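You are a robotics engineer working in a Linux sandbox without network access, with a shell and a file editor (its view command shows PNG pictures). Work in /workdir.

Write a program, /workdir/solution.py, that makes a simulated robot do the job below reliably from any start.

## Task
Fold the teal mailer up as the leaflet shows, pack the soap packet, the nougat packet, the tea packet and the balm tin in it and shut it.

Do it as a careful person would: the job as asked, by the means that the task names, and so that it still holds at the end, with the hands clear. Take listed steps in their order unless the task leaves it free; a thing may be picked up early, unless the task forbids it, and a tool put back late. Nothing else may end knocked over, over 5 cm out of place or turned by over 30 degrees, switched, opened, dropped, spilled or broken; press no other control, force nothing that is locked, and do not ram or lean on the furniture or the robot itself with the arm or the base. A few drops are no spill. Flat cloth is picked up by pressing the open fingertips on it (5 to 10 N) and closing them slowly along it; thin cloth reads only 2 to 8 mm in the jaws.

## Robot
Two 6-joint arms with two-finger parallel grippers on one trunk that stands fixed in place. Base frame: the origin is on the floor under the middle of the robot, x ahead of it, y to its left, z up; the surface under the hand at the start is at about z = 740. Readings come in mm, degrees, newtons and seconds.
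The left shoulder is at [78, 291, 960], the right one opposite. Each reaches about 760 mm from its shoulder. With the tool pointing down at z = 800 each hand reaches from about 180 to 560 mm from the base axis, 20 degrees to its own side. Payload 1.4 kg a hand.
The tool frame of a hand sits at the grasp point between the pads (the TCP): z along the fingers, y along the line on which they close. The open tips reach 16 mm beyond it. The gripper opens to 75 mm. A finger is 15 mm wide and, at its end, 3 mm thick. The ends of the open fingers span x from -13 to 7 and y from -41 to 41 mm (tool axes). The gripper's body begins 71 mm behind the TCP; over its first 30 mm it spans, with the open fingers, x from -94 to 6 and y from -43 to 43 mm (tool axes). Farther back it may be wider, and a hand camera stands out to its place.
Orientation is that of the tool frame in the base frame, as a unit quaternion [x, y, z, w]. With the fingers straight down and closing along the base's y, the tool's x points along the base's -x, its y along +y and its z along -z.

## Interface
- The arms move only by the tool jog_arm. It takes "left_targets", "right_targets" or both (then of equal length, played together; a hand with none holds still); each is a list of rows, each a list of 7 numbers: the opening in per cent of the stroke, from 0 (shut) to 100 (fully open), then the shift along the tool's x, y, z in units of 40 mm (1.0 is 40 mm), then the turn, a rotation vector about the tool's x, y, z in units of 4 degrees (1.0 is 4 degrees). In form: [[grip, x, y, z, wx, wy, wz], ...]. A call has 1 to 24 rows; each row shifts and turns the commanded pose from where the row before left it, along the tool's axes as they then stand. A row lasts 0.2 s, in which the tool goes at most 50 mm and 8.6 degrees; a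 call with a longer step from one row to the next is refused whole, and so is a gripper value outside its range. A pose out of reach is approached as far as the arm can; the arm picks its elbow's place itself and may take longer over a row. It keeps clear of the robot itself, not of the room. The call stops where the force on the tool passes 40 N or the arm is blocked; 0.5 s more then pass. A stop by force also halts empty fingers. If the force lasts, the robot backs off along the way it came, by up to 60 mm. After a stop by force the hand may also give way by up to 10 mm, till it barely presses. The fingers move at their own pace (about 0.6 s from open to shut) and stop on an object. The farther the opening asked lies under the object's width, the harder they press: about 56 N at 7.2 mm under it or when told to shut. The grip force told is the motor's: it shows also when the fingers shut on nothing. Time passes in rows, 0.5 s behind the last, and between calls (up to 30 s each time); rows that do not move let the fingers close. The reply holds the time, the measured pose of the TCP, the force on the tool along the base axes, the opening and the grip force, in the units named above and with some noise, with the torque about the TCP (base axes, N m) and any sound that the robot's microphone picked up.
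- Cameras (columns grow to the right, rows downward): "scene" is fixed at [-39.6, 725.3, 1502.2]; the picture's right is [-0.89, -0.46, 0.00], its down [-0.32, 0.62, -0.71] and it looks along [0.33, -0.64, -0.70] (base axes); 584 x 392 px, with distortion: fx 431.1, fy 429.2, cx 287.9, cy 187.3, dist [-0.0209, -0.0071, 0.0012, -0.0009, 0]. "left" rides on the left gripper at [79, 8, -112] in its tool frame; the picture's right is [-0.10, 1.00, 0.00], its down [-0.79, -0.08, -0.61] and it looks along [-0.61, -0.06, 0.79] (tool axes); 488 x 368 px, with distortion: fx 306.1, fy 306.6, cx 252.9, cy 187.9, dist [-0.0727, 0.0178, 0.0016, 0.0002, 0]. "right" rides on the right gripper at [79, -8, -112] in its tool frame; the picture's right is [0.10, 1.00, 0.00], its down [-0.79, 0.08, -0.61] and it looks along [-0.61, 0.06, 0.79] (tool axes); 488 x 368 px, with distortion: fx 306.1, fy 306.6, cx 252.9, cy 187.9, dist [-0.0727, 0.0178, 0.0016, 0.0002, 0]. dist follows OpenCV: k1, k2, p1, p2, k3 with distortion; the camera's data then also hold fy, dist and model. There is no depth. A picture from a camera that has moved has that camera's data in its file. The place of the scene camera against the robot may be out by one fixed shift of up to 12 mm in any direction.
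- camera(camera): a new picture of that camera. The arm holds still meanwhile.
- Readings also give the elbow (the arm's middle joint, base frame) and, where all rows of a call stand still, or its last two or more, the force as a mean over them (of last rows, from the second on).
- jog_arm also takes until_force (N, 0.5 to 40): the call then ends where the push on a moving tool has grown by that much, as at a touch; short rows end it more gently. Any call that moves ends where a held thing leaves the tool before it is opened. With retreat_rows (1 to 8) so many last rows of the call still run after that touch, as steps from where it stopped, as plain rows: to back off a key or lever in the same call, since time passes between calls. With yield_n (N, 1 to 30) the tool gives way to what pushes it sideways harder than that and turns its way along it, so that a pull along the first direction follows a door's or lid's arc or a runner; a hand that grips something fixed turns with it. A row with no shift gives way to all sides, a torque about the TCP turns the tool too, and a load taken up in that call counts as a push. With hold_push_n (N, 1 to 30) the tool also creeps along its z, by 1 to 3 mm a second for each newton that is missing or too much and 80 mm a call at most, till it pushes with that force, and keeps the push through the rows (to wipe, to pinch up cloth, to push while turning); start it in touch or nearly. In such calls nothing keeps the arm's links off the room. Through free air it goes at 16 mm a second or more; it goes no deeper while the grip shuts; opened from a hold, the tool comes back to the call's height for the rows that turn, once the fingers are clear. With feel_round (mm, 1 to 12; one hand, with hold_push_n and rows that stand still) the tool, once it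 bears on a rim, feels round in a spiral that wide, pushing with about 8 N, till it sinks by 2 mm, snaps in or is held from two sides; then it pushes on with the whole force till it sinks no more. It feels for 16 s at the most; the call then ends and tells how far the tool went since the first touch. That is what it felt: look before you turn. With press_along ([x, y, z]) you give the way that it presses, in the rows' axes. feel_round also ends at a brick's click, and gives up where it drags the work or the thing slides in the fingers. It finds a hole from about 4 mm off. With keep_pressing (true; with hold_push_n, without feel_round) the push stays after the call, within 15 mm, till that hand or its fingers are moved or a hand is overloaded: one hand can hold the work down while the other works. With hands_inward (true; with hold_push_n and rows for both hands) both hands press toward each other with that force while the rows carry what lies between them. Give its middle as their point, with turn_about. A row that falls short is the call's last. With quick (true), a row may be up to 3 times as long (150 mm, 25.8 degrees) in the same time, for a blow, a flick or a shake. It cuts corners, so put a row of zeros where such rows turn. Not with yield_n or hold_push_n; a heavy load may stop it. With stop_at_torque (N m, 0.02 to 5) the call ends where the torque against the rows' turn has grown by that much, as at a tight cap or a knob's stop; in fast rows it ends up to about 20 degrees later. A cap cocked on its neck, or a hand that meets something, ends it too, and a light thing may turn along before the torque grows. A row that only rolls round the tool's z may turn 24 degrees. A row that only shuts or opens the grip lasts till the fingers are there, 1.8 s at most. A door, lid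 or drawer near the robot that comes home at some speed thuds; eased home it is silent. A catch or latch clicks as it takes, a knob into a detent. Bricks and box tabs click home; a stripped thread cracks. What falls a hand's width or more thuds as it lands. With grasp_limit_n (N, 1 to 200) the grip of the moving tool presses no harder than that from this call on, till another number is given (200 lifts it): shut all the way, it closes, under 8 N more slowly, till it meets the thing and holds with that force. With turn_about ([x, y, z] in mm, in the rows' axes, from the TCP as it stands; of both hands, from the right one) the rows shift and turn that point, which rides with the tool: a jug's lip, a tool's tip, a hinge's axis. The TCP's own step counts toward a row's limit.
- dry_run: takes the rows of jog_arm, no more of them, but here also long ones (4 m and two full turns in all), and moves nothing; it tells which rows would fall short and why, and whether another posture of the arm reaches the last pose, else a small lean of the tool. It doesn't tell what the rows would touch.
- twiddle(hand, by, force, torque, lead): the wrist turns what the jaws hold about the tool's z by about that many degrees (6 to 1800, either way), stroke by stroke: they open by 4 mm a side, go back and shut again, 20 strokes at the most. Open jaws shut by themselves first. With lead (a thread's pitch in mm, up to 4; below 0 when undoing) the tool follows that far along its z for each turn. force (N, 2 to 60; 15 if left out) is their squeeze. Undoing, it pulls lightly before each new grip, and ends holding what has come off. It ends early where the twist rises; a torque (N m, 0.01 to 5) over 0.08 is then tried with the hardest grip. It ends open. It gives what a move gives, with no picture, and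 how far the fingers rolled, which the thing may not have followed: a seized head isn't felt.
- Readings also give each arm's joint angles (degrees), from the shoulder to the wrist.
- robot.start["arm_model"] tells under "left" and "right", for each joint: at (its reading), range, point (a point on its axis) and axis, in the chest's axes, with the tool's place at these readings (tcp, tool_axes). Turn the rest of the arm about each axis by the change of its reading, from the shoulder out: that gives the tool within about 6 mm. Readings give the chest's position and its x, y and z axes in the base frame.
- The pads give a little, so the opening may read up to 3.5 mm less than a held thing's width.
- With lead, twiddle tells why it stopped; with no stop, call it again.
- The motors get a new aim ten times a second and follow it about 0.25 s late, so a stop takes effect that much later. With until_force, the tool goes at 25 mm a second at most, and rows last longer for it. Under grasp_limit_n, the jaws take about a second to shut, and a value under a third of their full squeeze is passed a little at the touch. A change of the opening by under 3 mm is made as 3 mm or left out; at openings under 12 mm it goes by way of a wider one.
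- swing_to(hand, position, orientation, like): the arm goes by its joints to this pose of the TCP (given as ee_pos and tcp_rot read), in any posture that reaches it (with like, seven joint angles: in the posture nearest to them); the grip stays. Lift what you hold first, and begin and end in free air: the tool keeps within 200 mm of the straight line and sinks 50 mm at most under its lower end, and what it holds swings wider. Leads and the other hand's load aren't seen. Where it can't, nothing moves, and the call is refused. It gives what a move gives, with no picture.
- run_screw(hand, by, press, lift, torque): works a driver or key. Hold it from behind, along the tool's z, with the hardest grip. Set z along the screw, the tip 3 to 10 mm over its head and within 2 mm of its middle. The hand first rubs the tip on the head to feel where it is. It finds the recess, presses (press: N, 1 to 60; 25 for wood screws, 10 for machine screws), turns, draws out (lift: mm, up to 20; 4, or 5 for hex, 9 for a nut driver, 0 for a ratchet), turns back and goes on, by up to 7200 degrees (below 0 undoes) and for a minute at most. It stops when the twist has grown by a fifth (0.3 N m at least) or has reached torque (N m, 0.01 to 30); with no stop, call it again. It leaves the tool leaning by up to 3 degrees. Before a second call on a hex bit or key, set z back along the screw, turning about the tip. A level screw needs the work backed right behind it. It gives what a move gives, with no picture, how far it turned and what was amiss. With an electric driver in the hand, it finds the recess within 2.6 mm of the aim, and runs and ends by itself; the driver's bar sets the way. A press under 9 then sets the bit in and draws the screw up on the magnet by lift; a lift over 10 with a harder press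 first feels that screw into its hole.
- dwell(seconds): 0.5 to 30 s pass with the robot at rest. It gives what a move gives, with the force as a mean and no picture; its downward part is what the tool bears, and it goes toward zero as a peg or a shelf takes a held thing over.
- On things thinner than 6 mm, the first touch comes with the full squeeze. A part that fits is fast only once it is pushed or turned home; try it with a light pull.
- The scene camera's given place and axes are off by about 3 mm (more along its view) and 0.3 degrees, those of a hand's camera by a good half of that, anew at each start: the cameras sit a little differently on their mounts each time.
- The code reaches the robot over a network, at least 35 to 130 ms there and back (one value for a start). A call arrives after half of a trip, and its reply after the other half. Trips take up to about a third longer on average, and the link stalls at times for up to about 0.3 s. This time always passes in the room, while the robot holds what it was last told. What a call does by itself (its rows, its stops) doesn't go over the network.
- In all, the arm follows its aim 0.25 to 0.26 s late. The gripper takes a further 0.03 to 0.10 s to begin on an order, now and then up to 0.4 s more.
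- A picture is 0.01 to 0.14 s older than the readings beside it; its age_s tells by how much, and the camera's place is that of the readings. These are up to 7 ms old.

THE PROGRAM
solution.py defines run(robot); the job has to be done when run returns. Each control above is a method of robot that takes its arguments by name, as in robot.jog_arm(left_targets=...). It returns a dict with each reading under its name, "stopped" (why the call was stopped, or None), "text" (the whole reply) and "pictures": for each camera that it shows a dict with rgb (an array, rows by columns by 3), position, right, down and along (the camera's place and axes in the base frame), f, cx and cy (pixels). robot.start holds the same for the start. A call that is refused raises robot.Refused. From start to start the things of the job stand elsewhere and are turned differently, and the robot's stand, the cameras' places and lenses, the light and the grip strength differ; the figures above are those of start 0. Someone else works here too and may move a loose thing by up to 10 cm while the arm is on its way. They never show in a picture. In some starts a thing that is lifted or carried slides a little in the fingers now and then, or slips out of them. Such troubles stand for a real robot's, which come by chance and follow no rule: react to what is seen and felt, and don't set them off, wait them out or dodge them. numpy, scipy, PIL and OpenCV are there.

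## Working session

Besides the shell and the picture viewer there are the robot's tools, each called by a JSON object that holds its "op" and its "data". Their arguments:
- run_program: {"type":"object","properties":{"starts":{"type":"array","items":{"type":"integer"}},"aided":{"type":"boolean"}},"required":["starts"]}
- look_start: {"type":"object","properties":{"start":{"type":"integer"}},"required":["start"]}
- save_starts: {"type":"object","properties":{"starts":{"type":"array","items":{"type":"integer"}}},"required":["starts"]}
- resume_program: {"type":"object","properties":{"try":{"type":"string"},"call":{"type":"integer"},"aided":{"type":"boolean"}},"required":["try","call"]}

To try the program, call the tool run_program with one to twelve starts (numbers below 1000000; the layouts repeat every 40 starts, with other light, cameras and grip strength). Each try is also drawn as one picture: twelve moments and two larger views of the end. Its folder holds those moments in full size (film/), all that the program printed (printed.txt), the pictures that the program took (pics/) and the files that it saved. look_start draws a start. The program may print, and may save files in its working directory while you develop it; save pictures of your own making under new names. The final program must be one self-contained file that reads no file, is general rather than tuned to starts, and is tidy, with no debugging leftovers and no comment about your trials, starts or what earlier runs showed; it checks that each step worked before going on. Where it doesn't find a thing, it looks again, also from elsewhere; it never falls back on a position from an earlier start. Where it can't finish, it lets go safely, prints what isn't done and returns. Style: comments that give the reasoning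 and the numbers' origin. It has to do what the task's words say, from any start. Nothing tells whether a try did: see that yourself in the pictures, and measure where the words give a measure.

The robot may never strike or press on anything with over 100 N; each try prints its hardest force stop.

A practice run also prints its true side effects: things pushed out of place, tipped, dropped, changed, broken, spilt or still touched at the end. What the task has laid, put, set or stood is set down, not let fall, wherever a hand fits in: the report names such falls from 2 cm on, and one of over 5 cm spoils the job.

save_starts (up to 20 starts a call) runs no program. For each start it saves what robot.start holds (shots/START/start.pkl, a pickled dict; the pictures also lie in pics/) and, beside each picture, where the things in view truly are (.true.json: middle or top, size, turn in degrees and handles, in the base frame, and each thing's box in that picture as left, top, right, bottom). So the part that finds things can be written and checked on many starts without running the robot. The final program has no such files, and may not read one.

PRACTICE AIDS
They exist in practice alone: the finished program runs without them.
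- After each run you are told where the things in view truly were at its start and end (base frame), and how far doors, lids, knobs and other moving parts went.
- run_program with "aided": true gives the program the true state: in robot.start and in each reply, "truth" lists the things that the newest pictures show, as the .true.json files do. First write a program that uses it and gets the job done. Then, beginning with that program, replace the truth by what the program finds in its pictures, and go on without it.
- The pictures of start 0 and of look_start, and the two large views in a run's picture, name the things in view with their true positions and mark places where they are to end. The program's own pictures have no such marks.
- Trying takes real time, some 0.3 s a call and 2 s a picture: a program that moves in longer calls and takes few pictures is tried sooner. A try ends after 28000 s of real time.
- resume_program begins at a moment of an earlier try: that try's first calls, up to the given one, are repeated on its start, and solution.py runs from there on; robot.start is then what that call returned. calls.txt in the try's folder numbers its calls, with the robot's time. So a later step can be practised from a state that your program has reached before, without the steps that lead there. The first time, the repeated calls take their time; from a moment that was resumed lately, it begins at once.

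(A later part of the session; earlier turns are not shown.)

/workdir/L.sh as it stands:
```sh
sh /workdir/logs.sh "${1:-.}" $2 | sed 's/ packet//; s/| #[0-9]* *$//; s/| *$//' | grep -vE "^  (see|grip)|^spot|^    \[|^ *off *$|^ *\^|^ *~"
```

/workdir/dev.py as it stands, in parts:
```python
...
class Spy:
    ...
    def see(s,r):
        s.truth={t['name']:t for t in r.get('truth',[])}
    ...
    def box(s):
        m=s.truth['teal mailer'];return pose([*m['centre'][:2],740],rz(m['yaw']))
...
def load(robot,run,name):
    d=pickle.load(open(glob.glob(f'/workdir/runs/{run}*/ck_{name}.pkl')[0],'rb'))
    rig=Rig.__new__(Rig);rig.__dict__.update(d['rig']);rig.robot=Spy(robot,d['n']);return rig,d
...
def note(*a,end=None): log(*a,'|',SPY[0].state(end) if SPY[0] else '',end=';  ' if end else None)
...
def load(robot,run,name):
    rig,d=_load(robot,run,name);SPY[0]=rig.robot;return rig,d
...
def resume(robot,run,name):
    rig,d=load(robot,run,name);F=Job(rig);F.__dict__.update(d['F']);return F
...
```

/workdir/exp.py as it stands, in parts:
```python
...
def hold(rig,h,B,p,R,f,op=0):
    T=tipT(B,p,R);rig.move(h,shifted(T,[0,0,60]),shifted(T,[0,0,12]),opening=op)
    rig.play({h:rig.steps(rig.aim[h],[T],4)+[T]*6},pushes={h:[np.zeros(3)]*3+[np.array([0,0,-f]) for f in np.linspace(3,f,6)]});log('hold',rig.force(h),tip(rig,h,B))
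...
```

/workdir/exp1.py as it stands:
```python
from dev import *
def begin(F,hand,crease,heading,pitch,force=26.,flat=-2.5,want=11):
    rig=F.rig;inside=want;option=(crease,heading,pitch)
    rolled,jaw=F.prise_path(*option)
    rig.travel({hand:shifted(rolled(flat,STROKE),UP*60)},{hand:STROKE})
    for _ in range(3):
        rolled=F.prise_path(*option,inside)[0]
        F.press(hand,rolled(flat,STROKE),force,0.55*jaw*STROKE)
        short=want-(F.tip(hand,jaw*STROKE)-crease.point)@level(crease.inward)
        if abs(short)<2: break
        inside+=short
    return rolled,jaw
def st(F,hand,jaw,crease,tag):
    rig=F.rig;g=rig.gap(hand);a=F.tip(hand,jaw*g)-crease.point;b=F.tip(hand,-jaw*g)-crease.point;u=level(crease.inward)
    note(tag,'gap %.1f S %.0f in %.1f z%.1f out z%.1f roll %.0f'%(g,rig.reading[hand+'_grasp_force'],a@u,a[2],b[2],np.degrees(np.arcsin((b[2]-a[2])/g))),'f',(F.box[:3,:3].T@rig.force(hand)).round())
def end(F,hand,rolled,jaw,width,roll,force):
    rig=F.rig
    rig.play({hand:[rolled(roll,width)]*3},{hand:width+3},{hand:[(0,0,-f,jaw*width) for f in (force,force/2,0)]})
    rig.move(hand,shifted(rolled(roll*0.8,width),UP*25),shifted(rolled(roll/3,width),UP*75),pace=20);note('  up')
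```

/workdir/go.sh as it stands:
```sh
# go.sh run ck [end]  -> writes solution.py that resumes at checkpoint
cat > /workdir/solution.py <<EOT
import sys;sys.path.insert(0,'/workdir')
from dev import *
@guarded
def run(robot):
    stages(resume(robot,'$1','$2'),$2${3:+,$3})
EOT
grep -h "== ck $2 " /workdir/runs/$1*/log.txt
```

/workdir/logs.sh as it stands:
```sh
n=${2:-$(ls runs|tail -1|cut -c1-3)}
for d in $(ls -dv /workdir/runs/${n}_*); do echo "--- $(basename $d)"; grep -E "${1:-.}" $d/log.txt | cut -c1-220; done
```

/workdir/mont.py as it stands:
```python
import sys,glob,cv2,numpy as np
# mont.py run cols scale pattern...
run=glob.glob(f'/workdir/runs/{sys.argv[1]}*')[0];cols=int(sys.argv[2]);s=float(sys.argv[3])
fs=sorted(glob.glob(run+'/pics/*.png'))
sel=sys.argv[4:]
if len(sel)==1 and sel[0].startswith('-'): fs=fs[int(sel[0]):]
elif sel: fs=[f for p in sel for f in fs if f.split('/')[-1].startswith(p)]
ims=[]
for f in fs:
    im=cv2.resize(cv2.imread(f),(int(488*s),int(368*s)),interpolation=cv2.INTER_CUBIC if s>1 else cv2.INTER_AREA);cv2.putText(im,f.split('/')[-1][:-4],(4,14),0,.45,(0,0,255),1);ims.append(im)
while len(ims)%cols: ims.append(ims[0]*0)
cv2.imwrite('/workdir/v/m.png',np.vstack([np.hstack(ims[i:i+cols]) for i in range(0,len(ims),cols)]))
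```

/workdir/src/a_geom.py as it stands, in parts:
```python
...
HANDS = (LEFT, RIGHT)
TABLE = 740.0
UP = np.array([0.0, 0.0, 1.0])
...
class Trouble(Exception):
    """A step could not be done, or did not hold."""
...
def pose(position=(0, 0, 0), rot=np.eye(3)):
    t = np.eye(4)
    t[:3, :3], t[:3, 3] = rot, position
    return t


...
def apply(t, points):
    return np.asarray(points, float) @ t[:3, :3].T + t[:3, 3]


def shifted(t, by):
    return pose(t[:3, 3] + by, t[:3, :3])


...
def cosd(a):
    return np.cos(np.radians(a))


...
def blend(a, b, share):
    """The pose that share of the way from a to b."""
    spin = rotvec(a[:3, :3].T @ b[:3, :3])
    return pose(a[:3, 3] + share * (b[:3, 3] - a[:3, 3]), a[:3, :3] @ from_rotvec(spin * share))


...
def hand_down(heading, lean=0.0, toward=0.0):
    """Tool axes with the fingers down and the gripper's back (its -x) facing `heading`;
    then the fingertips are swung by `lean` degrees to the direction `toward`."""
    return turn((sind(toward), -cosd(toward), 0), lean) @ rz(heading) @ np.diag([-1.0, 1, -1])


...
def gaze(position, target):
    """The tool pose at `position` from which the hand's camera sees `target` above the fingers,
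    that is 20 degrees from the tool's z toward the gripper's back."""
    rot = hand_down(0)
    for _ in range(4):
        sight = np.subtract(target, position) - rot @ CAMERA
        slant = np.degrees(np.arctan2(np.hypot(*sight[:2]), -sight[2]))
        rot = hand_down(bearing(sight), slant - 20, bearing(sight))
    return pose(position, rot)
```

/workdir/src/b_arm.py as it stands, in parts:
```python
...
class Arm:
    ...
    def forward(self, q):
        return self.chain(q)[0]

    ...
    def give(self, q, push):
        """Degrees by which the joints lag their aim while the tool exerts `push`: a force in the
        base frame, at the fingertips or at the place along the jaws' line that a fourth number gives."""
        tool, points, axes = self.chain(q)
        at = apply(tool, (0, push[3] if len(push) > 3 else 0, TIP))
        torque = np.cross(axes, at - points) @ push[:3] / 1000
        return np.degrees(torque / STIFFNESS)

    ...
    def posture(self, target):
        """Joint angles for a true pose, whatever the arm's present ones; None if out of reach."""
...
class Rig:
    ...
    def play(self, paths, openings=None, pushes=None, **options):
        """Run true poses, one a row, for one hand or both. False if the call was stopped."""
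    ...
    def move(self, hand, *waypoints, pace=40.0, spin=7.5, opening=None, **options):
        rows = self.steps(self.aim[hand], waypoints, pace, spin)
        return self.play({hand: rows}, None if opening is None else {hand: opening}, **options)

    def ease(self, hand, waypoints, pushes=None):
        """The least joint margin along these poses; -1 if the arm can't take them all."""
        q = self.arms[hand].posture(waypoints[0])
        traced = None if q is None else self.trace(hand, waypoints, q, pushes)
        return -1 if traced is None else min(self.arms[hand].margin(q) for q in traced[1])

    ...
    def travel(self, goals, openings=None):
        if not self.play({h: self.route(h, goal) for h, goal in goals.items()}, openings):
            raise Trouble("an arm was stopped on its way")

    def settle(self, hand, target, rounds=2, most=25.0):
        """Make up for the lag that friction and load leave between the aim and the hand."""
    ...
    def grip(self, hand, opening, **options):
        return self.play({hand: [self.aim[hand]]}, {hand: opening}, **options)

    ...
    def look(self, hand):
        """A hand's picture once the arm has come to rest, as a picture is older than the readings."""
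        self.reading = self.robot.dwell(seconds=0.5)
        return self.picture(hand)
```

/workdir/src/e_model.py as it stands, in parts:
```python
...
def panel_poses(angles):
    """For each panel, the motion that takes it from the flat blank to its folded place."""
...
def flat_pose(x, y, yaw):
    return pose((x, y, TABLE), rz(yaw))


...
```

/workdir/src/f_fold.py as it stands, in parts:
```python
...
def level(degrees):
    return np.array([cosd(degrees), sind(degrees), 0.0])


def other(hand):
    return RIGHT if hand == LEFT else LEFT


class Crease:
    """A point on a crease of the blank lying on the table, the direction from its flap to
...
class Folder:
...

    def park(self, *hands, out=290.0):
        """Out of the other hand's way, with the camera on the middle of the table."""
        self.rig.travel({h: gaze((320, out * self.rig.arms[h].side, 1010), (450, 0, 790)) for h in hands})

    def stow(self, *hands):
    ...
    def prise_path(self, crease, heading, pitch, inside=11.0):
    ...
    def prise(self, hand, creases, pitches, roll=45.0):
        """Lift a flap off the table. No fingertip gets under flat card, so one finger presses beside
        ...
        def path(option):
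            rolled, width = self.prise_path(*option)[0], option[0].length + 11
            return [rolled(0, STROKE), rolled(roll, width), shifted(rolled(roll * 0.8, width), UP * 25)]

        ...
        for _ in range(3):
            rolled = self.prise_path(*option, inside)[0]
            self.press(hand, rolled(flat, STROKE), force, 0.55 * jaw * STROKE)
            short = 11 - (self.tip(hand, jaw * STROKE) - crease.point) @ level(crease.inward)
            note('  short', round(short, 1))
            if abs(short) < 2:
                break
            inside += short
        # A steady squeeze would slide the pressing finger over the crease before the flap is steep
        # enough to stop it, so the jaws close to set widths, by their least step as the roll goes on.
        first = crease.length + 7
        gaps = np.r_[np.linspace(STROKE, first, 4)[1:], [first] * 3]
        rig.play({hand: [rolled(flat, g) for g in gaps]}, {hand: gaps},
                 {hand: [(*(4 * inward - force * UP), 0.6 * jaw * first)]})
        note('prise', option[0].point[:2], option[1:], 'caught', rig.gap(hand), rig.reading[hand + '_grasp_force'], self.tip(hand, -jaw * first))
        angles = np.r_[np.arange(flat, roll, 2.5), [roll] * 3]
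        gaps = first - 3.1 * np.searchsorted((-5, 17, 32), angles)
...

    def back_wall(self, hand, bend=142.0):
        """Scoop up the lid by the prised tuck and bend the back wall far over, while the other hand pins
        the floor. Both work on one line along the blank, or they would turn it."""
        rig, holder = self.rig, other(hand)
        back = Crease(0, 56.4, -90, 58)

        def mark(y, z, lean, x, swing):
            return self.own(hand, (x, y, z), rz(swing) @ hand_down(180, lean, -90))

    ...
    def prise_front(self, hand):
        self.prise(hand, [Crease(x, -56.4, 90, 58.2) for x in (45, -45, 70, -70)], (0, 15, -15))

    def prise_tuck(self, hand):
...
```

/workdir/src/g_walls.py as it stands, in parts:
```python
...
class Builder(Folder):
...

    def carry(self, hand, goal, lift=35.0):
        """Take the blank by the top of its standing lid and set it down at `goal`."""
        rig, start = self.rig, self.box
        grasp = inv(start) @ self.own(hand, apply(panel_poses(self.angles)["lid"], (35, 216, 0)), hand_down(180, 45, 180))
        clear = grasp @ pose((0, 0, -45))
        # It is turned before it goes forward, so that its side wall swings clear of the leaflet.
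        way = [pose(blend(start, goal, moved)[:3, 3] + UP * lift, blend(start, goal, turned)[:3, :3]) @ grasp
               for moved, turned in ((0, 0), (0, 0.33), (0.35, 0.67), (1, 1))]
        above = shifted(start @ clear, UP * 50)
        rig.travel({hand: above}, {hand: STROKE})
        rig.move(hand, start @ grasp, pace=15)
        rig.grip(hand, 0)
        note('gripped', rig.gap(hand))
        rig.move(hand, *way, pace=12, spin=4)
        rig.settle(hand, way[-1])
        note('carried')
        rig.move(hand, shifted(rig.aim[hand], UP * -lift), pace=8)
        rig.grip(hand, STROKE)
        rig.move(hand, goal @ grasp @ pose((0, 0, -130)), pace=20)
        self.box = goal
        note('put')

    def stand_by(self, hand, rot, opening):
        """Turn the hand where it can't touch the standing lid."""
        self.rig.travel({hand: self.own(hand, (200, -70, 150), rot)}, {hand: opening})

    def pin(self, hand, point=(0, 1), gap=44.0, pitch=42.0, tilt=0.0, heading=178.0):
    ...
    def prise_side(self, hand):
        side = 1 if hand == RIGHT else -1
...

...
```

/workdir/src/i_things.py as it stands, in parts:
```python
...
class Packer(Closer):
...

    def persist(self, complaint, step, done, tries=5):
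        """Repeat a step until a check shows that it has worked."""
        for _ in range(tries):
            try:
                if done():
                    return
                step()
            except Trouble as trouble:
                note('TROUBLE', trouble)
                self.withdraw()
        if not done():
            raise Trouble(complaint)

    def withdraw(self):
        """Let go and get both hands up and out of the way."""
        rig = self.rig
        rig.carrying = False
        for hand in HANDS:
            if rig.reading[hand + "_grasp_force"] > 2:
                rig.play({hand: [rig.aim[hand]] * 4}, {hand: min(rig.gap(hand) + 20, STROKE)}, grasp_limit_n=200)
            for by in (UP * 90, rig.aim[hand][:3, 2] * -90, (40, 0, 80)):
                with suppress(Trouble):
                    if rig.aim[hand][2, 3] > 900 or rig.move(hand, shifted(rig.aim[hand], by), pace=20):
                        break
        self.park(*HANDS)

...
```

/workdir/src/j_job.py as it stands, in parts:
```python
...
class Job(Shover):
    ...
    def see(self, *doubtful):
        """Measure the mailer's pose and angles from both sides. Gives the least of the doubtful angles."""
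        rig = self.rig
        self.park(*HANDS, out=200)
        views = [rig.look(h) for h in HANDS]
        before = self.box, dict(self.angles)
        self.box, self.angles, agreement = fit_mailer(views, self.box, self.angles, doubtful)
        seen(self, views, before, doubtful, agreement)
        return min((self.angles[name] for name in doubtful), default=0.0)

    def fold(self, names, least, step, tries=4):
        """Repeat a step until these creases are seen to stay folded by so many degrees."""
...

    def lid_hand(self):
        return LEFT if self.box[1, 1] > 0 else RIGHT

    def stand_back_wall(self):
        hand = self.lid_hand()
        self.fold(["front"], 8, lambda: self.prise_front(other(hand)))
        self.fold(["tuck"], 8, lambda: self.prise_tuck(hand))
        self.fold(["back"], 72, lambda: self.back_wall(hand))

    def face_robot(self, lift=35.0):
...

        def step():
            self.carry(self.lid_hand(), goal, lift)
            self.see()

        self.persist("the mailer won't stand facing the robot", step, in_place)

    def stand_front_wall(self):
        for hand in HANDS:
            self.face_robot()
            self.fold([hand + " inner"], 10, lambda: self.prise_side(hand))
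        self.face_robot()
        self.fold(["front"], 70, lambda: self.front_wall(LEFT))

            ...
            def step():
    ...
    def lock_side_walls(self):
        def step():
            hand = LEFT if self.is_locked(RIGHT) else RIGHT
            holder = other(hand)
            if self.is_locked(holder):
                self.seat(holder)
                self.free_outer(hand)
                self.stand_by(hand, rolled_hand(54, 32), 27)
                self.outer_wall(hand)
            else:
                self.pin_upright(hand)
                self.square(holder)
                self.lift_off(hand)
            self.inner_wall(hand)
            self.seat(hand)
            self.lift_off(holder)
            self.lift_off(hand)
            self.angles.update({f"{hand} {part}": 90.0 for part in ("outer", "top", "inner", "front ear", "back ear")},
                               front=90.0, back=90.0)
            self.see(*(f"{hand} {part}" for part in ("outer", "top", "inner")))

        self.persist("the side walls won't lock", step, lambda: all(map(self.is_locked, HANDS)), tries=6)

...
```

```bash
cd /workdir; cat >> exp1.py <<'EOF'
def steady(F,hand,crease,heading,pitch,limit,force=26.,chunk=4,step=2.5,roll=45,want=11):
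    rig=F.rig;flat=-2.5;inward=F.box[:3,:3]@level(crease.inward);width=crease.length+4
    rolled,jaw=begin(F,hand,crease,heading,pitch,force,want=want)
    first=crease.length+want
    gaps=np.r_[np.linspace(STROKE,first,3)[1:],[first]*4]
    rig.play({hand:[rolled(flat,g) for g in gaps]},{hand:0},{hand:[(*(4*inward-force*UP),0.6*jaw*first)]},grasp_limit_n=limit);st(F,hand,jaw,crease,'caught')
    angles=np.r_[np.arange(flat+step,roll+.1,step)]
    for i in range(0,len(angles),chunk):
        g=rig.gap(hand)
        if g<40: break
        rig.play({hand:[rolled(a,g) for a in angles[i:i+chunk]]},{hand:0},{hand:[(*(4*inward-force*UP),1.1*jaw*width)]});st(F,hand,jaw,crease,angles[i:i+chunk][-1])
    end(F,hand,rolled,jaw,width+7,angles[min(i+chunk,len(angles))-1],force)
    rig.grip(hand,STROKE,grasp_limit_n=200)
EOF
cat > solution.py <<'EOF'
import sys;sys.path.insert(0,'/workdir')
from exp1 import *
@guarded
def run(robot):
    F=resume(robot,'083_start7','4');rig=F.rig
    steady(F,RIGHT,Crease(-45,-56.4,90,58.2),0,0,13)
    F.see()
    steady(F,LEFT,Crease(0,224.3,-90,51.5),0,0,200)
EOF
```

```text
(no output)
```

{"op": "resume_program", "data": {"try": "083_start7", "call": 241, "aided": true}}

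```text
start 7: the program ran to its end; ended at 435 s after 25 calls; force stops 1, the hardest at 40 N; side effects: none; picture: runs/087_start7/film.png
truly, at the start (base frame, mm): teal mailer middle [501.0, 51.0, 741.0], turned 84.0 degrees; soap packet middle [486.0, 477.0, 751.0], turned 68.0 degrees; teal mailer inside top [497.0, 51.0, 743.0], turned 84.0 degrees; nougat packet middle [561.0, 369.0, 750.0], turned 100.0 degrees; tea packet middle [422.0, -259.0, 751.0], turned -77.0 degrees; balm tin middle [296.0, -128.0, 751.0], turned 29.0 degrees; teal mailer left lid wing middle [320.0, -38.0, 741.0], turned to 0.0 degrees (shut 90.0, open 0.0); teal mailer left back ear middle [404.0, -59.0, 741.0], turned to 0.0 degrees (shut 90.0, open 0.0); teal mailer tuck flap middle [253.0, 79.0, 741.0], turned to -0.0 degrees (shut 90.0, open 0.0); teal mailer lid middle [333.0, 70.0, 741.0], turned to -0.0 degrees (shut 90.0, open 0.0); teal mailer back wall middle [416.0, 60.0, 741.0], turned to -0.0 degrees (shut 90.0, open 0.0); teal mailer left outer wall middle [487.0, -76.0, 741.0], turned to -0.0 degrees (shut 90.0, open 0.0); teal mailer left wall top middle [483.0, -108.0, 741.0], turned to 0.0 degrees (shut 90.0, open 0.0); teal mailer left inner wall middle [480.0, -140.0, 741.0], turned to 0.0 degrees (shut 90.0, open 0.0); teal mailer right lid wing middle [344.0, 178.0, 741.0], turned to 0.0 degrees (shut 90.0, open 0.0); teal mailer right back ear middle [431.0, 179.0, 741.0], turned to 0.0 degrees (shut 90.0, open 0.0)
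truly, at the end (base frame, mm): teal mailer middle [389.0, -94.0, 742.0], turned 5.0 degrees; soap packet middle [486.0, 477.0, 751.0], turned 68.0 degrees; teal mailer inside top [389.0, -90.0, 743.0], turned 5.0 degrees; nougat packet middle [384.0, 475.0, 750.0], turned 29.0 degrees; tea packet middle [398.0, -459.0, 751.0], turned -117.0 degrees; balm tin middle [516.0, -456.0, 751.0], turned 38.0 degrees; teal mailer tuck flap middle [368.0, 155.0, 742.0], turned to -0.0 degrees (shut 90.0, open 0.0); teal mailer lid middle [375.0, 75.0, 742.0], turned to 0.0 degrees (shut 90.0, open 0.0); teal mailer left lid wing middle [267.0, 66.0, 742.0], turned to 0.4 degrees (shut 90.0, open 0.0); teal mailer right lid wing middle [483.0, 85.0, 742.0], turned to 0.5 degrees (shut 90.0, open 0.0); teal mailer back wall middle [382.0, -9.0, 742.0], turned to -0.0 degrees (shut 90.0, open 0.0); teal mailer left back ear middle [263.0, -20.0, 742.0], turned to 0.2 degrees (shut 90.0, open 0.0); teal mailer right back ear middle [501.0, 0.0, 742.0], turned to 0.0 degrees (shut 90.0, open 0.0); teal mailer front wall middle [396.0, -178.0, 750.0], turned to 16.5 degrees (shut 90.0, open 0.0); teal mailer left front ear middle [277.0, -187.0, 749.0], turned to -0.0 degrees (shut 90.0, open 0.0); teal mailer left outer wall middle [262.0, -105.0, 742.0], turned to 0.0 degrees (shut 90.0, open 0.0)
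truly, parts that move: teal mailer left lid wing turns from 90 (shut) to 0 (open) degrees: 0 at the start, 0 to 0.4 on the way, 0.4 at the end; teal mailer left back ear turns from 90 (shut) to 0 (open) degrees: 0 at the start, 0 to 0.2 on the way, 0.2 at the end; teal mailer tuck flap turns from 90 (shut) to 0 (open) degrees: -0 at the start, -0.2 to -0 on the way, -0 at the end; teal mailer lid turns from 90 (shut) to 0 (open) degrees: -0 at the start, -0 to 0.1 on the way, 0 at the end; teal mailer back wall turns from 90 (shut) to 0 (open) degrees: -0 at the start, -0 to -0 on the way, -0 at the end; teal mailer left outer wall turns from 90 (shut) to 0 (open) degrees: -0 at the start, -0 to 0.1 on the way, 0 at the end; teal mailer left wall top turns from 90 (shut) to 0 (open) degrees: 0 at the start, 0 to 0 on the way, -0 at the end; teal mailer left inner wall turns from 90 (shut) to 0 (open) degrees: 0 at the start, 0 to 0 on the way, 0 at the end
```

```bash
cd /workdir; sh L.sh
```

```text
--- 087_start7
caught gap 67.3 S 13 in 11.0 z-1.6 out z-3.8 roll -2 f [ 2. -3. 21.] | #245 x=386 y=-68 yaw=5
7.5 gap 67.1 S 11 in 11.7 z-1.3 out z6.9 roll 7 f [-1. -4. 21.] | #246 F=11
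17.5 gap 66.1 S 14 in 13.6 z-1.1 out z18.0 roll 17 f [ 0. -5. 21.] | #247 F=23
27.5 gap 63.6 S 8 in 13.2 z-1.5 out z27.2 roll 27 f [ 2. -5. 21.] | #248 F=34
37.5 gap 54.5 S 0 in 9.3 z-1.7 out z30.9 roll 37 f [ 2. -4. 19.] | #249 F=23
45.0 gap 12.9 S 0 in 8.5 z-2.1 out z6.5 roll 42 f [-1. -4. 20.] | #250 F=16
  up | #252 y=-66
SEE [370. -76.] 2.9 err -16 -10 -1.6 F~7 0.96 
   #261 stopped: stopped in row 5 (left hand): the force on the tool passed its limit at 40 N (the readings are from after the stop); the commanded pose is now the measured one
caught gap 27.9 S 0 in -11.4 z2.4 out z1.4 roll -2 f [ 2. -0.  0.] | #263 x=389 y=-90
  up | #265 y=-94
wall 36
```

```bash
cd /workdir; sed -n 254,266p runs/087_start7/calls.txt; python mont.py 087 3 0.8 -6; python - <<'EOF'
from dev import *
d=pickle.load(open('runs/083_start7/ck_4.pkl','rb'))
rig=Rig.__new__(Rig);rig.__dict__.update(d['rig']);F=Job(rig);F.__dict__.update(d['F'])
for hand,c in((RIGHT,Crease(-45,-56.4,90,58.2)),(LEFT,Crease(0,224.3,-90,51.5)),(LEFT,Crease(48,224.3,-90,51.5))):
  for heading in (0,180):
    for pitch in (0,15,25):
        rolled,jaw=F.prise_path(c,heading,pitch);arm=rig.arms[hand]
        T=rolled(-2.5,75);q=arm.posture(T)
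        if q is None: continue
        P=(0,jaw*75,TIP)
        print(hand,heading,pitch,q.round(),*[ (apply(arm.forward(q+arm.give(q,(*w,jaw*75*.55))),P)-apply(arm.forward(q),P)).round(1) for w in np.eye(3)])
EOF
```

```text
254 418.5 s jog_arm
255 419.7 s dwell
256 419.8 s camera
257 421.0 s dwell
258 421.1 s camera
259 424.3 s jog_arm
260 427.2 s jog_arm
261 428.7 s jog_arm
262 429.5 s swing_to
263 430.4 s swing_to
264 431.8 s jog_arm
265 433.5 s jog_arm
266 434.5 s jog_arm
right 0 0 [ 25.  34. 116.  25.  87.  17.] [8.5 1.6 1.2] [1.5 5.4 1.7] [1.  1.3 1.8]
right 0 15 [ 28.  24. 132.   4.  93.  20.] [8.4 1.7 2.8] [1.6 5.7 2.3] [2.7 1.9 2.2]
right 0 25 [ 31.  20. 143. -11.  98.  22.] [7.8 1.6 3.7] [1.5 5.9 2.7] [3.6 2.3 2.9]
left 0 0 [ 18.  36. 111.  31.  88.  21.] [ 8.7 -1.1  1.1] [-1.2  5.1 -1.4] [ 0.8 -1.1  1.9]
left 0 15 [ 21.  26. 128.  10.  94.  24.] [ 8.9 -1.4  2.8] [-1.3  5.4 -1.8] [ 2.6 -1.4  2.1]
left 0 25 [ 24.  22. 138.  -5. 100.  26.] [ 8.4 -1.5  3.8] [-1.4  5.7 -2. ] [ 3.6 -1.7  2.6]
left 0 0 [15. 44. 97. 37. 88. 18.] [ 8.6 -0.8  1.2] [-0.8  5.4 -1.3] [ 1.  -1.   2.3]
left 0 15 [ 18.  33. 116.  15.  93.  21.] [ 8.9 -1.   3. ] [-0.9  5.6 -1.7] [ 2.8 -1.4  2.5]
left 0 25 [ 20.  28. 128.  -1.  98.  22.] [ 8.5 -1.1  4.1] [-1.   5.8 -1.9] [ 3.8 -1.6  3.1]
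```

View /workdir/v/m.png

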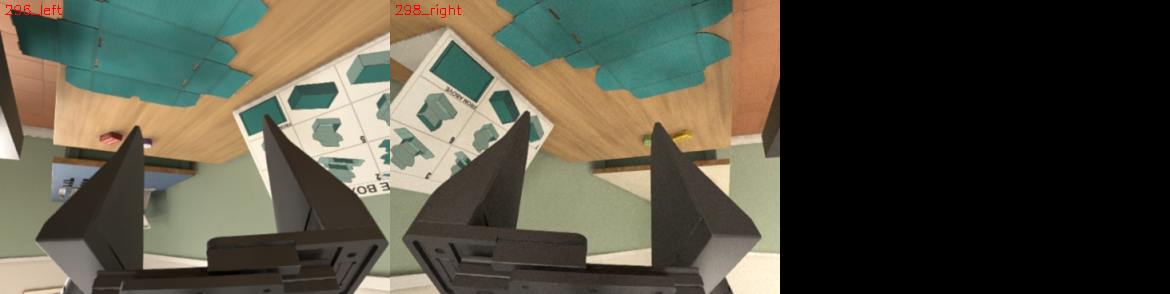

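```bash
cd /workdir; python - <<'EOF'
p='src/f_fold.py';s=open(p).read()
a=s.index("        # A steady squeeze would slide");b=s.index("    def back_wall(")
s=s[:a]+'''        # The pressing finger slides under a squeeze of more than about 15 N. Should it do so under less,
        # the set widths keep it from crossing the crease before the flap is steep enough to stop it.
        lean = 4 * inward - force * UP
        rig.play({hand: [rolled(flat, g) for g in np.r_[np.linspace(STROKE, width, 4)[1:], [width] * 3]]},
                 {hand: crease.length + 1}, {hand: [(*lean, 0.6 * jaw * width)]}, grasp_limit_n=13)
        note('prise', option[0].point[:2], option[1:], 'caught', rig.gap(hand), rig.reading[hand + '_grasp_force'])
        width = min(width, max(crease.length, rig.gap(hand)))
        angles = np.r_[np.arange(flat, roll, 3), [roll] * 3]
        rig.play({hand: [rolled(a, width - 3 * a / roll) for a in angles]},
                 {hand: crease.length + 1 - 3.1 * np.searchsorted((12, 24, 36), angles)}, {hand: [(*lean, 1.1 * jaw * width)]})
        kept = rig.reading[hand + "_grasp_force"] > 4
        note('  kept', rig.gap(hand), rig.reading[hand + "_grasp_force"])
        rig.play({hand: [rolled(roll, width)] * 3}, {hand: STROKE},
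                 {hand: [(0, 0, -f, jaw * width) for f in (force, force / 2, 0)]}, grasp_limit_n=200)
        rig.move(hand, shifted(rolled(roll * 0.8, width), UP * 25), shifted(rolled(roll / 3, width), UP * 75), pace=20)
        note('  off')
        return kept

'''+s[b:]
s=s.replace("        self.prise(hand","        return self.prise(hand")
s=s.replace('''    def park(self, *hands, out=290.0):
        """Out of the other hand's way, with the camera on the middle of the table."""
        self.rig.travel({h: gaze((320, out * self.rig.arms[h].side, 1010), (450, 0, 790)) for h in hands})
''','''    def park(self, *hands, out=290.0, target=(410, 0, TABLE)):
        """Out of the other hand's way, with the camera on the middle of the table."""
        self.rig.travel({h: gaze((320, out * self.rig.arms[h].side, 1010), target) for h in hands},
                        {h: STROKE for h in hands})
''')
open(p,'w').write(s)
p='src/g_walls.py';s=open(p).read();s=s.replace("        self.prise(hand","        return self.prise(hand");open(p,'w').write(s)
p='src/a_geom.py';s=open(p).read()
s=s.replace("that is 20 degrees","that is 24 degrees").replace("slant - 20","slant - 24");open(p,'w').write(s)
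p='src/j_job.py';s=open(p).read()
s=s.replace("self.park(*HANDS, out=200)","self.park(*HANDS, out=200, target=apply(self.box, (0, 50 * cosd(min(self.angles[\"back\"], 90)), 20)))")
s=s.replace('''    def lid_hand(self):''','''    def prise_up(self, name, step):
        """Repeat a prising until the flap has stayed between the fingers to the end of the roll.
        A try that slips leaves it a little raised, which gives the next a better hold."""
        kept = []

        def attempt():
            kept.append(step())
            self.angles[name] = 22.0 if kept[-1] else 8.0
            self.see()

        self.persist(f"the {name} flap won't lift off the table", attempt, lambda: any(kept), tries=6)

    def lid_hand(self):''')
s=s.replace('''self.fold(["front"], 8, lambda: self.prise_front(other(hand)))''','''self.prise_up("front", lambda: self.prise_front(other(hand)))''')
s=s.replace('''self.fold(["tuck"], 8, lambda: self.prise_tuck(hand))''','''self.prise_up("tuck", lambda: self.prise_tuck(hand))''')
s=s.replace('''self.fold([hand + " inner"], 10, lambda: self.prise_side(hand))''','''self.prise_up(hand + " inner", lambda: self.prise_side(hand))''')
open(p,'w').write(s)
EOF
grep -n "gaze\|park(" src/*.py | cut -c1-150; sh go.sh 083_start7 4 8
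```

```text
src/a_geom.py:112:def gaze(position, target):
src/f_fold.py:63:    def park(self, *hands, out=290.0, target=(410, 0, TABLE)):
src/f_fold.py:65:        self.rig.travel({h: gaze((320, out * self.rig.arms[h].side, 1010), target) for h in hands},
src/i_things.py:36:        self.park(*HANDS)
src/i_things.py:200:            self.park(self.hand_for(thing))
src/i_things.py:226:        self.park(*HANDS)
src/i_things.py:264:        rig.travel({LEFT: gaze(apply(self.box, (-50, -50, 200)), apply(self.box, (0, 0, 25)))}, {LEFT: STROKE})
src/ia_shove.py:129:        self.park(*HANDS, out=220)
src/j_job.py:20:            self.park(*HANDS)
src/j_job.py:57:        self.park(*HANDS, out=200, target=apply(self.box, (0, 50 * cosd(min(self.angles["back"], 90)), 20)))
== ck 4 at call 241 t=393
```

{"op": "resume_program", "data": {"try": "083_start7", "call": 241, "aided": true}}

```text
start 7: the program ran to its end; ended at 627 s after 108 calls; force stops 0; side effects: none; picture: runs/088_start7/film.png
truly, at the start (base frame, mm): teal mailer middle [501.0, 51.0, 741.0], turned 84.0 degrees; soap packet middle [486.0, 477.0, 751.0], turned 68.0 degrees; teal mailer inside top [497.0, 51.0, 743.0], turned 84.0 degrees; nougat packet middle [561.0, 369.0, 750.0], turned 100.0 degrees; tea packet middle [422.0, -259.0, 751.0], turned -77.0 degrees; balm tin middle [296.0, -128.0, 751.0], turned 29.0 degrees; teal mailer left lid wing middle [320.0, -38.0, 741.0], turned to 0.0 degrees (shut 90.0, open 0.0); teal mailer left back ear middle [404.0, -59.0, 741.0], turned to 0.0 degrees (shut 90.0, open 0.0); teal mailer tuck flap middle [253.0, 79.0, 741.0], turned to -0.0 degrees (shut 90.0, open 0.0); teal mailer lid middle [333.0, 70.0, 741.0], turned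 to -0.0 degrees (shut 90.0, open 0.0); teal mailer back wall middle [416.0, 60.0, 741.0], turned to -0.0 degrees (shut 90.0, open 0.0); teal mailer left outer wall middle [487.0, -76.0, 741.0], turned to -0.0 degrees (shut 90.0, open 0.0); teal mailer left wall top middle [483.0, -108.0, 741.0], turned to 0.0 degrees (shut 90.0, open 0.0); teal mailer left inner wall middle [480.0, -140.0, 741.0], turned to 0.0 degrees (shut 90.0, open 0.0); teal mailer right lid wing middle [344.0, 178.0, 741.0], turned to 0.0 degrees (shut 90.0, open 0.0); teal mailer right back ear middle [431.0, 179.0, 741.0], turned to 0.0 degrees (shut 90.0, open 0.0)
truly, at the end (base frame, mm): teal mailer middle [468.0, 21.0, 741.0], turned -79.0 degrees; soap packet middle [486.0, 477.0, 751.0], turned 68.0 degrees; teal mailer inside top [472.0, 22.0, 743.0], turned -79.0 degrees; nougat packet middle [384.0, 475.0, 750.0], turned 29.0 degrees; tea packet middle [398.0, -459.0, 751.0], turned -117.0 degrees; balm tin middle [516.0, -456.0, 751.0], turned 38.0 degrees; teal mailer left inner wall middle [433.0, 209.0, 742.0], turned to 0.0 degrees (shut 90.0, open 0.0); teal mailer left lid wing middle [547.0, 146.0, 847.0], turned to 0.1 degrees (shut 90.0, open 0.0); teal mailer left front ear middle [366.0, 123.0, 754.0], turned to 0.0 degrees (shut 90.0, open 0.0); teal mailer left wall top middle [439.0, 178.0, 742.0], turned to -0.0 degrees (shut 90.0, open 0.0); teal mailer right front ear middle [411.0, -112.0, 753.0], turned to -0.5 degrees (shut 90.0, open 0.0); teal mailer left outer wall middle [445.0, 146.0, 742.0], turned to 0.0 degrees (shut 90.0, open 0.0); teal mailer right inner wall middle [504.0, -168.0, 742.0], turned to 0.0 degrees (shut 90.0, open 0.0); teal mailer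 left back ear middle [512.0, 151.0, 767.0], turned to -0.9 degrees (shut 90.0, open 0.0); teal mailer right wall top middle [498.0, -136.0, 742.0], turned to -0.0 degrees (shut 90.0, open 0.0); teal mailer right outer wall middle [492.0, -104.0, 742.0], turned to 0.3 degrees (shut 90.0, open 0.0)
truly, parts that move: teal mailer left lid wing turns from 90 (shut) to 0 (open) degrees: 0 at the start, 0 to 0.1 on the way, 0.1 at the end; teal mailer left back ear turns from 90 (shut) to 0 (open) degrees: 0 at the start, -0.9 to 0 on the way, -0.9 at the end; teal mailer tuck flap turns from 90 (shut) to 0 (open) degrees: -0 at the start, -0.1 to 48.7 on the way, 12.6 at the end; teal mailer lid turns from 90 (shut) to 0 (open) degrees: -0 at the start, -0.5 to 10 on the way, -0.5 at the end; teal mailer back wall turns from 90 (shut) to 0 (open) degrees: -0 at the start, -0 to 139.4 on the way, 67.7 at the end; teal mailer left outer wall turns from 90 (shut) to 0 (open) degrees: -0 at the start, -0 to 0.3 on the way, 0 at the end; teal mailer left wall top turns from 90 (shut) to 0 (open) degrees: 0 at the start, 0 to 0 on the way, -0 at the end; teal mailer left inner wall turns from 90 (shut) to 0 (open) degrees: 0 at the start, 0 to 0 on the way, 0 at the end
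```

```bash
cd /workdir; sh L.sh
```

```text
--- 088_start7
  short 3.5 | #243 x=386 y=-67 yaw=5
  short 1.4 
prise [-45.  -56.4] (0, 0) caught 66.6 10.0 | #245 y=-69
   #246 stopped: stopped in row 19 (right hand): the held thing left the tool; the commanded pose is now the measured one
  kept 48.9 0.0 | #249 F=18 y=-66
SEE [370. -74.] 2.9 err -15 -9 -1.6  0.94 
  short 3.1 
  short 0.9 
prise [-45.  -56.4] (0, 0) caught 61.0 8.7 | #260 y=-68
  kept 50.7 11.7 | #261 F=68 y=-66
  off | #263 F=32
SEE [370. -74.] 2.9 err -15 -9 -1.6  0.94 
  short 2.6 
  short -0.1 
prise [  0.  224.3] (0, 0) caught 65.7 13.0 | #272 y=-64
  kept 47.6 13.0 | #273 T=49 y=-69
  off | #275 T=24 y=-71
SEE [370. -78.] 2.9 err -15 -8 -1.8  0.95 
back -25 0 
under [ 25.1 265.2   1.4] | #284 F=26 x=384
off | #299 B=81
SEE [369. -80.] 3.5 err -15 -9 -1.2 B~77 lbe~15 0.94 
== ck 5 at call 304 t=518
gripped 2.4 | #307 B=83 lid=4 T=4 y=-61
carried | #309 B=72 lid=0 x=483 y=11 yaw=-88 tilt=17
TROUBLE the left arm can't reach where it has to go | #311 B=81 T=12 x=481 y=8 tilt=0
gripped 0.0 | #315 x=467 y=19 yaw=-78
carried | #319 B=76
TROUBLE the left arm can't reach where it has to go | #321 B=69 tilt=7
gripped 0.0 | #325 tilt=0
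carried 
TROUBLE the left arm can't reach where it has to go | #329 tilt=6
gripped 0.0 | #333 tilt=0
carried 
TROUBLE the left arm can't reach where it has to go | #339 y=21 tilt=5
gripped 0.0 | #343 tilt=0
carried 
TROUBLE the left arm can't reach where it has to go | #348 B=68 x=469 tilt=5
ine 127, in stages
    for i,n in list(enumerate(STAGES))[a:b]: getattr(F,n)();ck(F,str(i+1))
  File "/workdir/src/j_job.py", line 106, in face_robot
    self.persist("the mailer won't stand facing the robot", step, in_place)
  File "/workdir/src/i_things.py", line 213, in persist
    raise Trouble(complaint)
dev.Trouble: the mailer won't stand facing the robot
wall 222
```

```bash
cd /workdir; cat > off.py <<'EOF'
from dev import *
def ckload(run,name):
    d=pickle.load(open(glob.glob(f'/workdir/runs/{run}*/ck_{name}.pkl')[0],'rb'))
    rig=Rig.__new__(Rig);rig.__dict__.update(d['rig']);F=Job(rig);F.__dict__.update(d['F']);return F
EOF
python - <<'EOF'
from off import *
F=ckload('088','5');rig=F.rig;hand=LEFT;arm=rig.arms[hand]
print(arm.low,arm.high,F.table.far,F.angles['back'],F.angles['lid'])
grasp=inv(F.box)@F.own(hand,apply(panel_poses(F.angles)["lid"],(35,216,0)),hand_down(180,45,180))
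for B in (F.box,flat_pose(445,0,-90)):
  for back in (0,45,90,130):
    T=B@grasp@pose((0,0,-back));q=arm.posture(T);print(back,T[:3,3].round(),None if q is None else q.round())
EOF
python mont.py 088 4 0.6 -12; python -c "
import cv2;im=cv2.imread('/workdir/runs/088_start7/film.png');print(im.shape)"; cat src/c_view.py | sed -n 60,111p
```

```text
[-148.  -88.    2.  -88.    2. -118.] [173. 118. 175.  88. 178. 118.] 660.0 77.0 4.8
0 [318.   3. 910.] [ 59.  14. 109.  31. 130.  54.]
45 [286.   1. 941.] [ 64.  10. 106.  42. 131.  60.]
90 [254.  -1. 973.] [ 70.   8. 101.  54. 133.  67.]
130 [ 226.   -3. 1002.] [ 74.   8.  95.  65. 134.  73.]
0 [530.  46. 910.] [ 19.  51.  52.  57.  48. -65.]
45 [530.  78. 941.] [ 15.  49.  47.  67.  47. -69.]
90 [530. 110. 973.] [ 11.  50.  37.  79.  46. -74.]
130 [ 530.  138. 1002.] None
(1000, 1280, 3)
        values = cv2.remap(image.astype(np.float32), grid[..., 0], grid[..., 1], cv2.INTER_LINEAR)
        return values.reshape(pixels.shape[:-1] + image.shape[2:])

    def from_above(self, image, height=0.0):
        """An image of this camera laid on the table's map; 0 where it shows nothing of it."""
        ahead = (GROUND - self.place[:3, 3]) @ self.place[:3, 2] > 0
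        return self.sample(image * self.clear, self.project(GROUND + (0, 0, height))) * ahead

    def cover(self, solids):
        """The mask of what these convex solids, each given by its corners, cover in the picture."""
        mask = np.zeros(self.clear.shape, np.uint8)
        pixels = np.round(self.project(np.vstack(solids)) * 8).astype(np.int32)
        for corners in np.split(pixels, np.cumsum([len(s) for s in solids[:-1]], dtype=int)):
            cv2.fillConvexPoly(mask, cv2.convexHull(corners), 1, shift=3)
        return mask


class Silhouette:
    """Fits a model to pictures by the pixels that it covers: each pixel votes for or against being covered."""

    def __init__(self, views, votes, solids_of):
        self.views, self.solids_of = views, solids_of
        self.votes = [(vote * view.clear).astype(np.float32) for view, vote in zip(views, votes)]

    def score(self, x):
        solids = self.solids_of(x)
        return sum(float(np.vdot(vote, view.cover(solids).astype(np.float32)))
                   for view, vote in zip(self.views, self.votes))

    def agreement(self, x):
        """The mean vote of the covered pixels, and their number."""
        solids = self.solids_of(x)
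        count = sum(int((view.cover(solids) & view.clear).sum()) for view in self.views)
        return self.score(x) / max(count, 1), count

    def climb(self, x, steps, scales, cost=lambda x: 0.0):
        """Step along each parameter for as long as that gains, with ever finer steps."""
        x = np.array(x, float)
        best = self.score(x) - cost(x)
        for scale in scales:
            for _ in range(8):
                before = best
                for step in np.diag(steps)[np.nonzero(steps)] * scale:
                    for way in (step, -step):
                        moved = False
                        while (value := self.score(x + way) - cost(x + way)) > best:
                            x, best, moved = x + way, value, True
                        if moved:
                            break
                if best == before:
                    break
        return x, best
```

View /workdir/runs/088_start7/film.png

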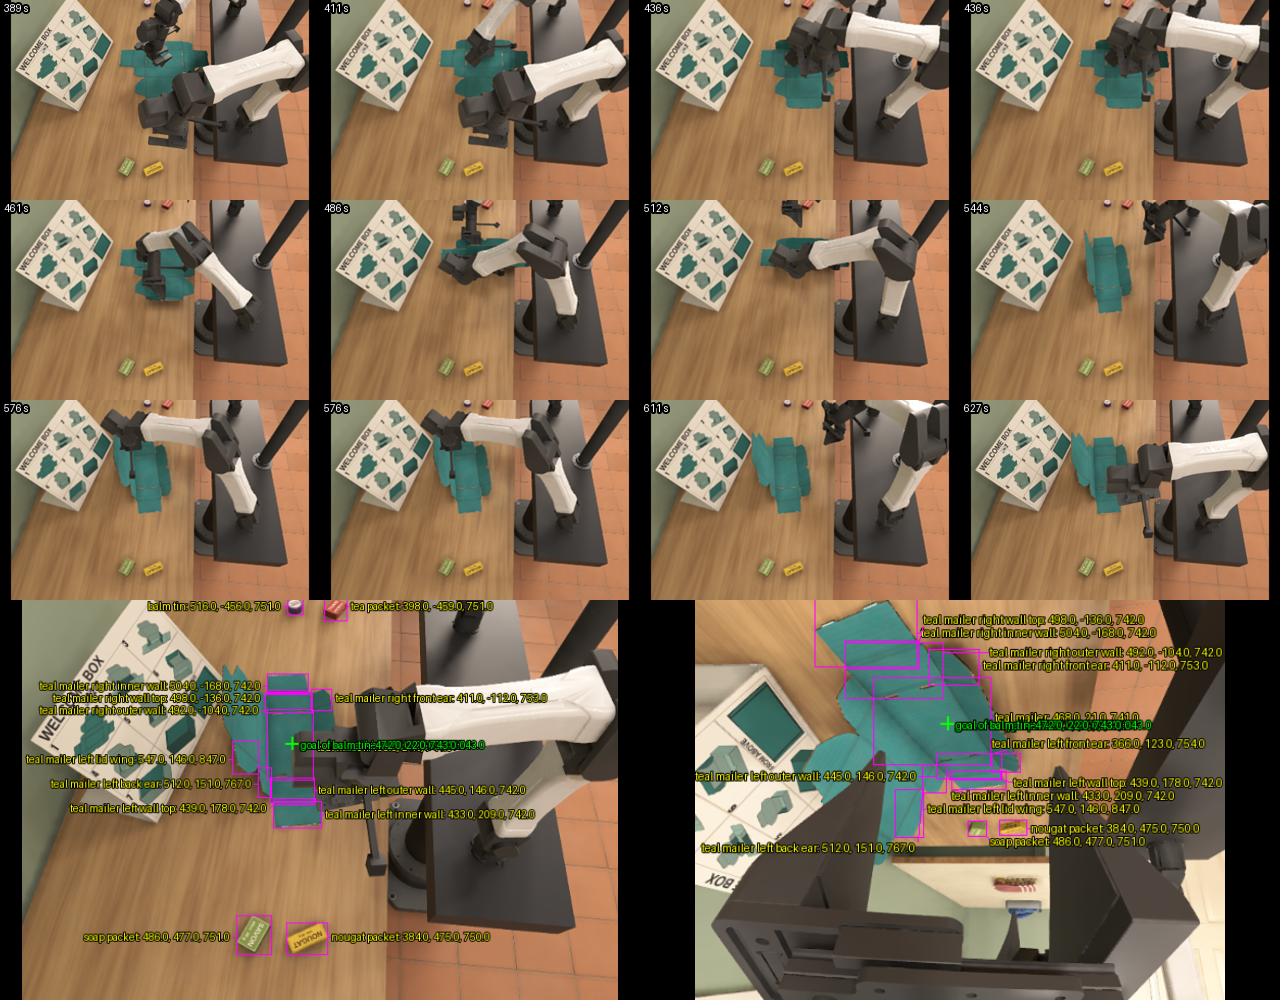

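```bash
cd /workdir; python - <<'EOF'
p='src/g_walls.py';s=open(p).read()
a=s.index("    def carry(");b=s.index("    def stand_by(")
s=s[:a]+'''    def carry(self, hand, goal, lift=35.0):
        """Take the blank by the top of its standing lid and set it down at `goal`."""
        rig, start = self.rig, self.box
        # The jaws draw the lid upright, wherever it leaned before.
        first, grasp, clear = (self.own(hand, point, hand_down(180, lean, 180)) for point, lean in (
            (apply(panel_poses(self.angles)["lid"], (35, 216, 0)), 45), ((35, 58, 160), 45), ((115, 45, 232), 35)))
        grasp, clear, back = inv(start) @ grasp, inv(start) @ clear, pose((0, 0, -60))
        # It is turned before it goes forward, so that its side wall swings clear of the leaflet.
        way = [pose(blend(start, goal, moved)[:3, 3] + UP * lift, blend(start, goal, turned)[:3, :3]) @ grasp
               for moved, turned in ((0, 0), (0, 0.33), (0.35, 0.67), (1, 1))]
        rig.travel({hand: start @ clear}, {hand: STROKE})
        rig.move(hand, first @ back, first, pace=15)
        rig.grip(hand, 0)
        note('gripped', rig.gap(hand))
        if rig.gap(hand) < 1:
            raise Trouble("the jaws missed the lid")
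        rig.move(hand, start @ grasp, *way, pace=12, spin=4)
        rig.settle(hand, way[-1])
        self.box = goal
        note('carried')
        rig.move(hand, shifted(rig.aim[hand], UP * -lift), pace=8)
        rig.grip(hand, STROKE)
        rig.move(hand, goal @ grasp @ back, goal @ clear, pace=20)
        note('put')

'''+s[b:]
open(p,'w').write(s)
p='src/i_things.py';s=open(p).read()
a=s.index("    def persist(");b=s.index("    def withdraw(")
s=s[:a]+'''    def persist(self, complaint, step, done, look=lambda: None, tries=5):
        """Repeat a step until a check shows that it has worked."""
        for _ in range(tries):
            try:
                if done():
                    return
                step()
            except Trouble as trouble:
                note('TROUBLE', trouble)
                self.withdraw()
            look()
        if not done():
            raise Trouble(complaint)

'''+s[b:]
open(p,'w').write(s)
p='src/j_job.py';s=open(p).read()
s=s.replace('''        def attempt():
            step()
            self.see(*names)

        self.persist(f"the {' and '.join(names)} won't stay folded", attempt,
                     lambda: min(self.angles[name] for name in names) > least, tries)''','''        self.persist(f"the {' and '.join(names)} won't stay folded", step,
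                     lambda: min(self.angles[name] for name in names) > least, lambda: self.see(*names), tries)''')
s=s.replace('''            self.angles[name] = 22.0 if kept[-1] else 8.0
            self.see()
''','''            self.angles[name] = 22.0 if kept[-1] else 8.0
''').replace("lambda: any(kept), tries=6)","lambda: any(kept), self.see, tries=6)")
s=s.replace('''        def step():
            self.carry(self.lid_hand(), goal, lift)
            self.see()

        self.persist("the mailer won't stand facing the robot", step, in_place)''','''        self.persist("the mailer won't stand facing the robot", lambda: self.carry(self.lid_hand(), goal, lift),
                     in_place, self.see)''')
s=s.replace('''                               front=90.0, back=90.0)
            self.see(*(f"{hand} {part}" for part in ("outer", "top", "inner")))

        self.persist("the side walls won't lock", step, lambda: all(map(self.is_locked, HANDS)), tries=6)''','''                               front=90.0, back=90.0)

        self.persist("the side walls won't lock", step, lambda: all(map(self.is_locked, HANDS)),
                     lambda: self.see(*(f"{h} {part}" for h in HANDS for part in ("outer", "top", "inner"))), tries=6)''')
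s=s.replace('''        return LEFT if self.box[1, 1] > 0 else RIGHT''','''        return LEFT if self.box[1, 1] > -0.3 else RIGHT''')
open(p,'w').write(s)
EOF
grep -n "persist(" src/*.py | cut -c1-170; python - <<'EOF'
from off import *
F=ckload('088','5');rig=F.rig
for hand in HANDS:
 for B in (F.box,flat_pose(445,0,-90),flat_pose(470,25,-80),flat_pose(470,-25,-100)):
  F.box=B;print(hand,[round(rig.ease(hand,[F.own(hand,p,hand_down(180,l,180))@pose((0,0,-b))])) for p,l,b in (((35,58,160),45,0),((35,58,195),45,0),((35,90,160),45,0),((35,90,160),45,60),((115,45,232),35,0))])
EOF
sh go.sh 088_start7 5 9
```

```text
src/i_things.py:199:            self.persist(f"the {thing.name} is still in the way", lambda: self.set_aside(thing), cleared)
src/i_things.py:202:    def persist(self, complaint, step, done, look=lambda: None, tries=5):
src/ia_shove.py:141:        self.persist("the blank won't be pushed into place", self.shove, in_place, tries=16)
src/j_job.py:66:        self.persist(f"the {' and '.join(names)} won't stay folded", step,
src/j_job.py:78:        self.persist(f"the {name} flap won't lift off the table", attempt, lambda: any(kept), self.see, tries=6)
src/j_job.py:97:        self.persist("the mailer won't stand facing the robot", lambda: self.carry(self.lid_hand(), goal, lift),
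src/j_job.py:159:        self.persist("the side walls won't lock", step, lambda: all(map(self.is_locked, HANDS)),
src/j_job.py:177:        self.persist("not all things are in the mailer", step, all_in, tries=6)
left [48, 46, 48, 42, 21]
left [38, 30, 24, 15, 10]
left [46, 38, 35, 27, 18]
left [-1, -1, -1, -1, -1]
right [48, 42, 35, 31, 22]
right [41, 33, 25, 16, 14]
right [-1, -1, -1, -1, -1]
right [48, 42, 35, 31, 22]
== ck 5 at call 304 t=518
```

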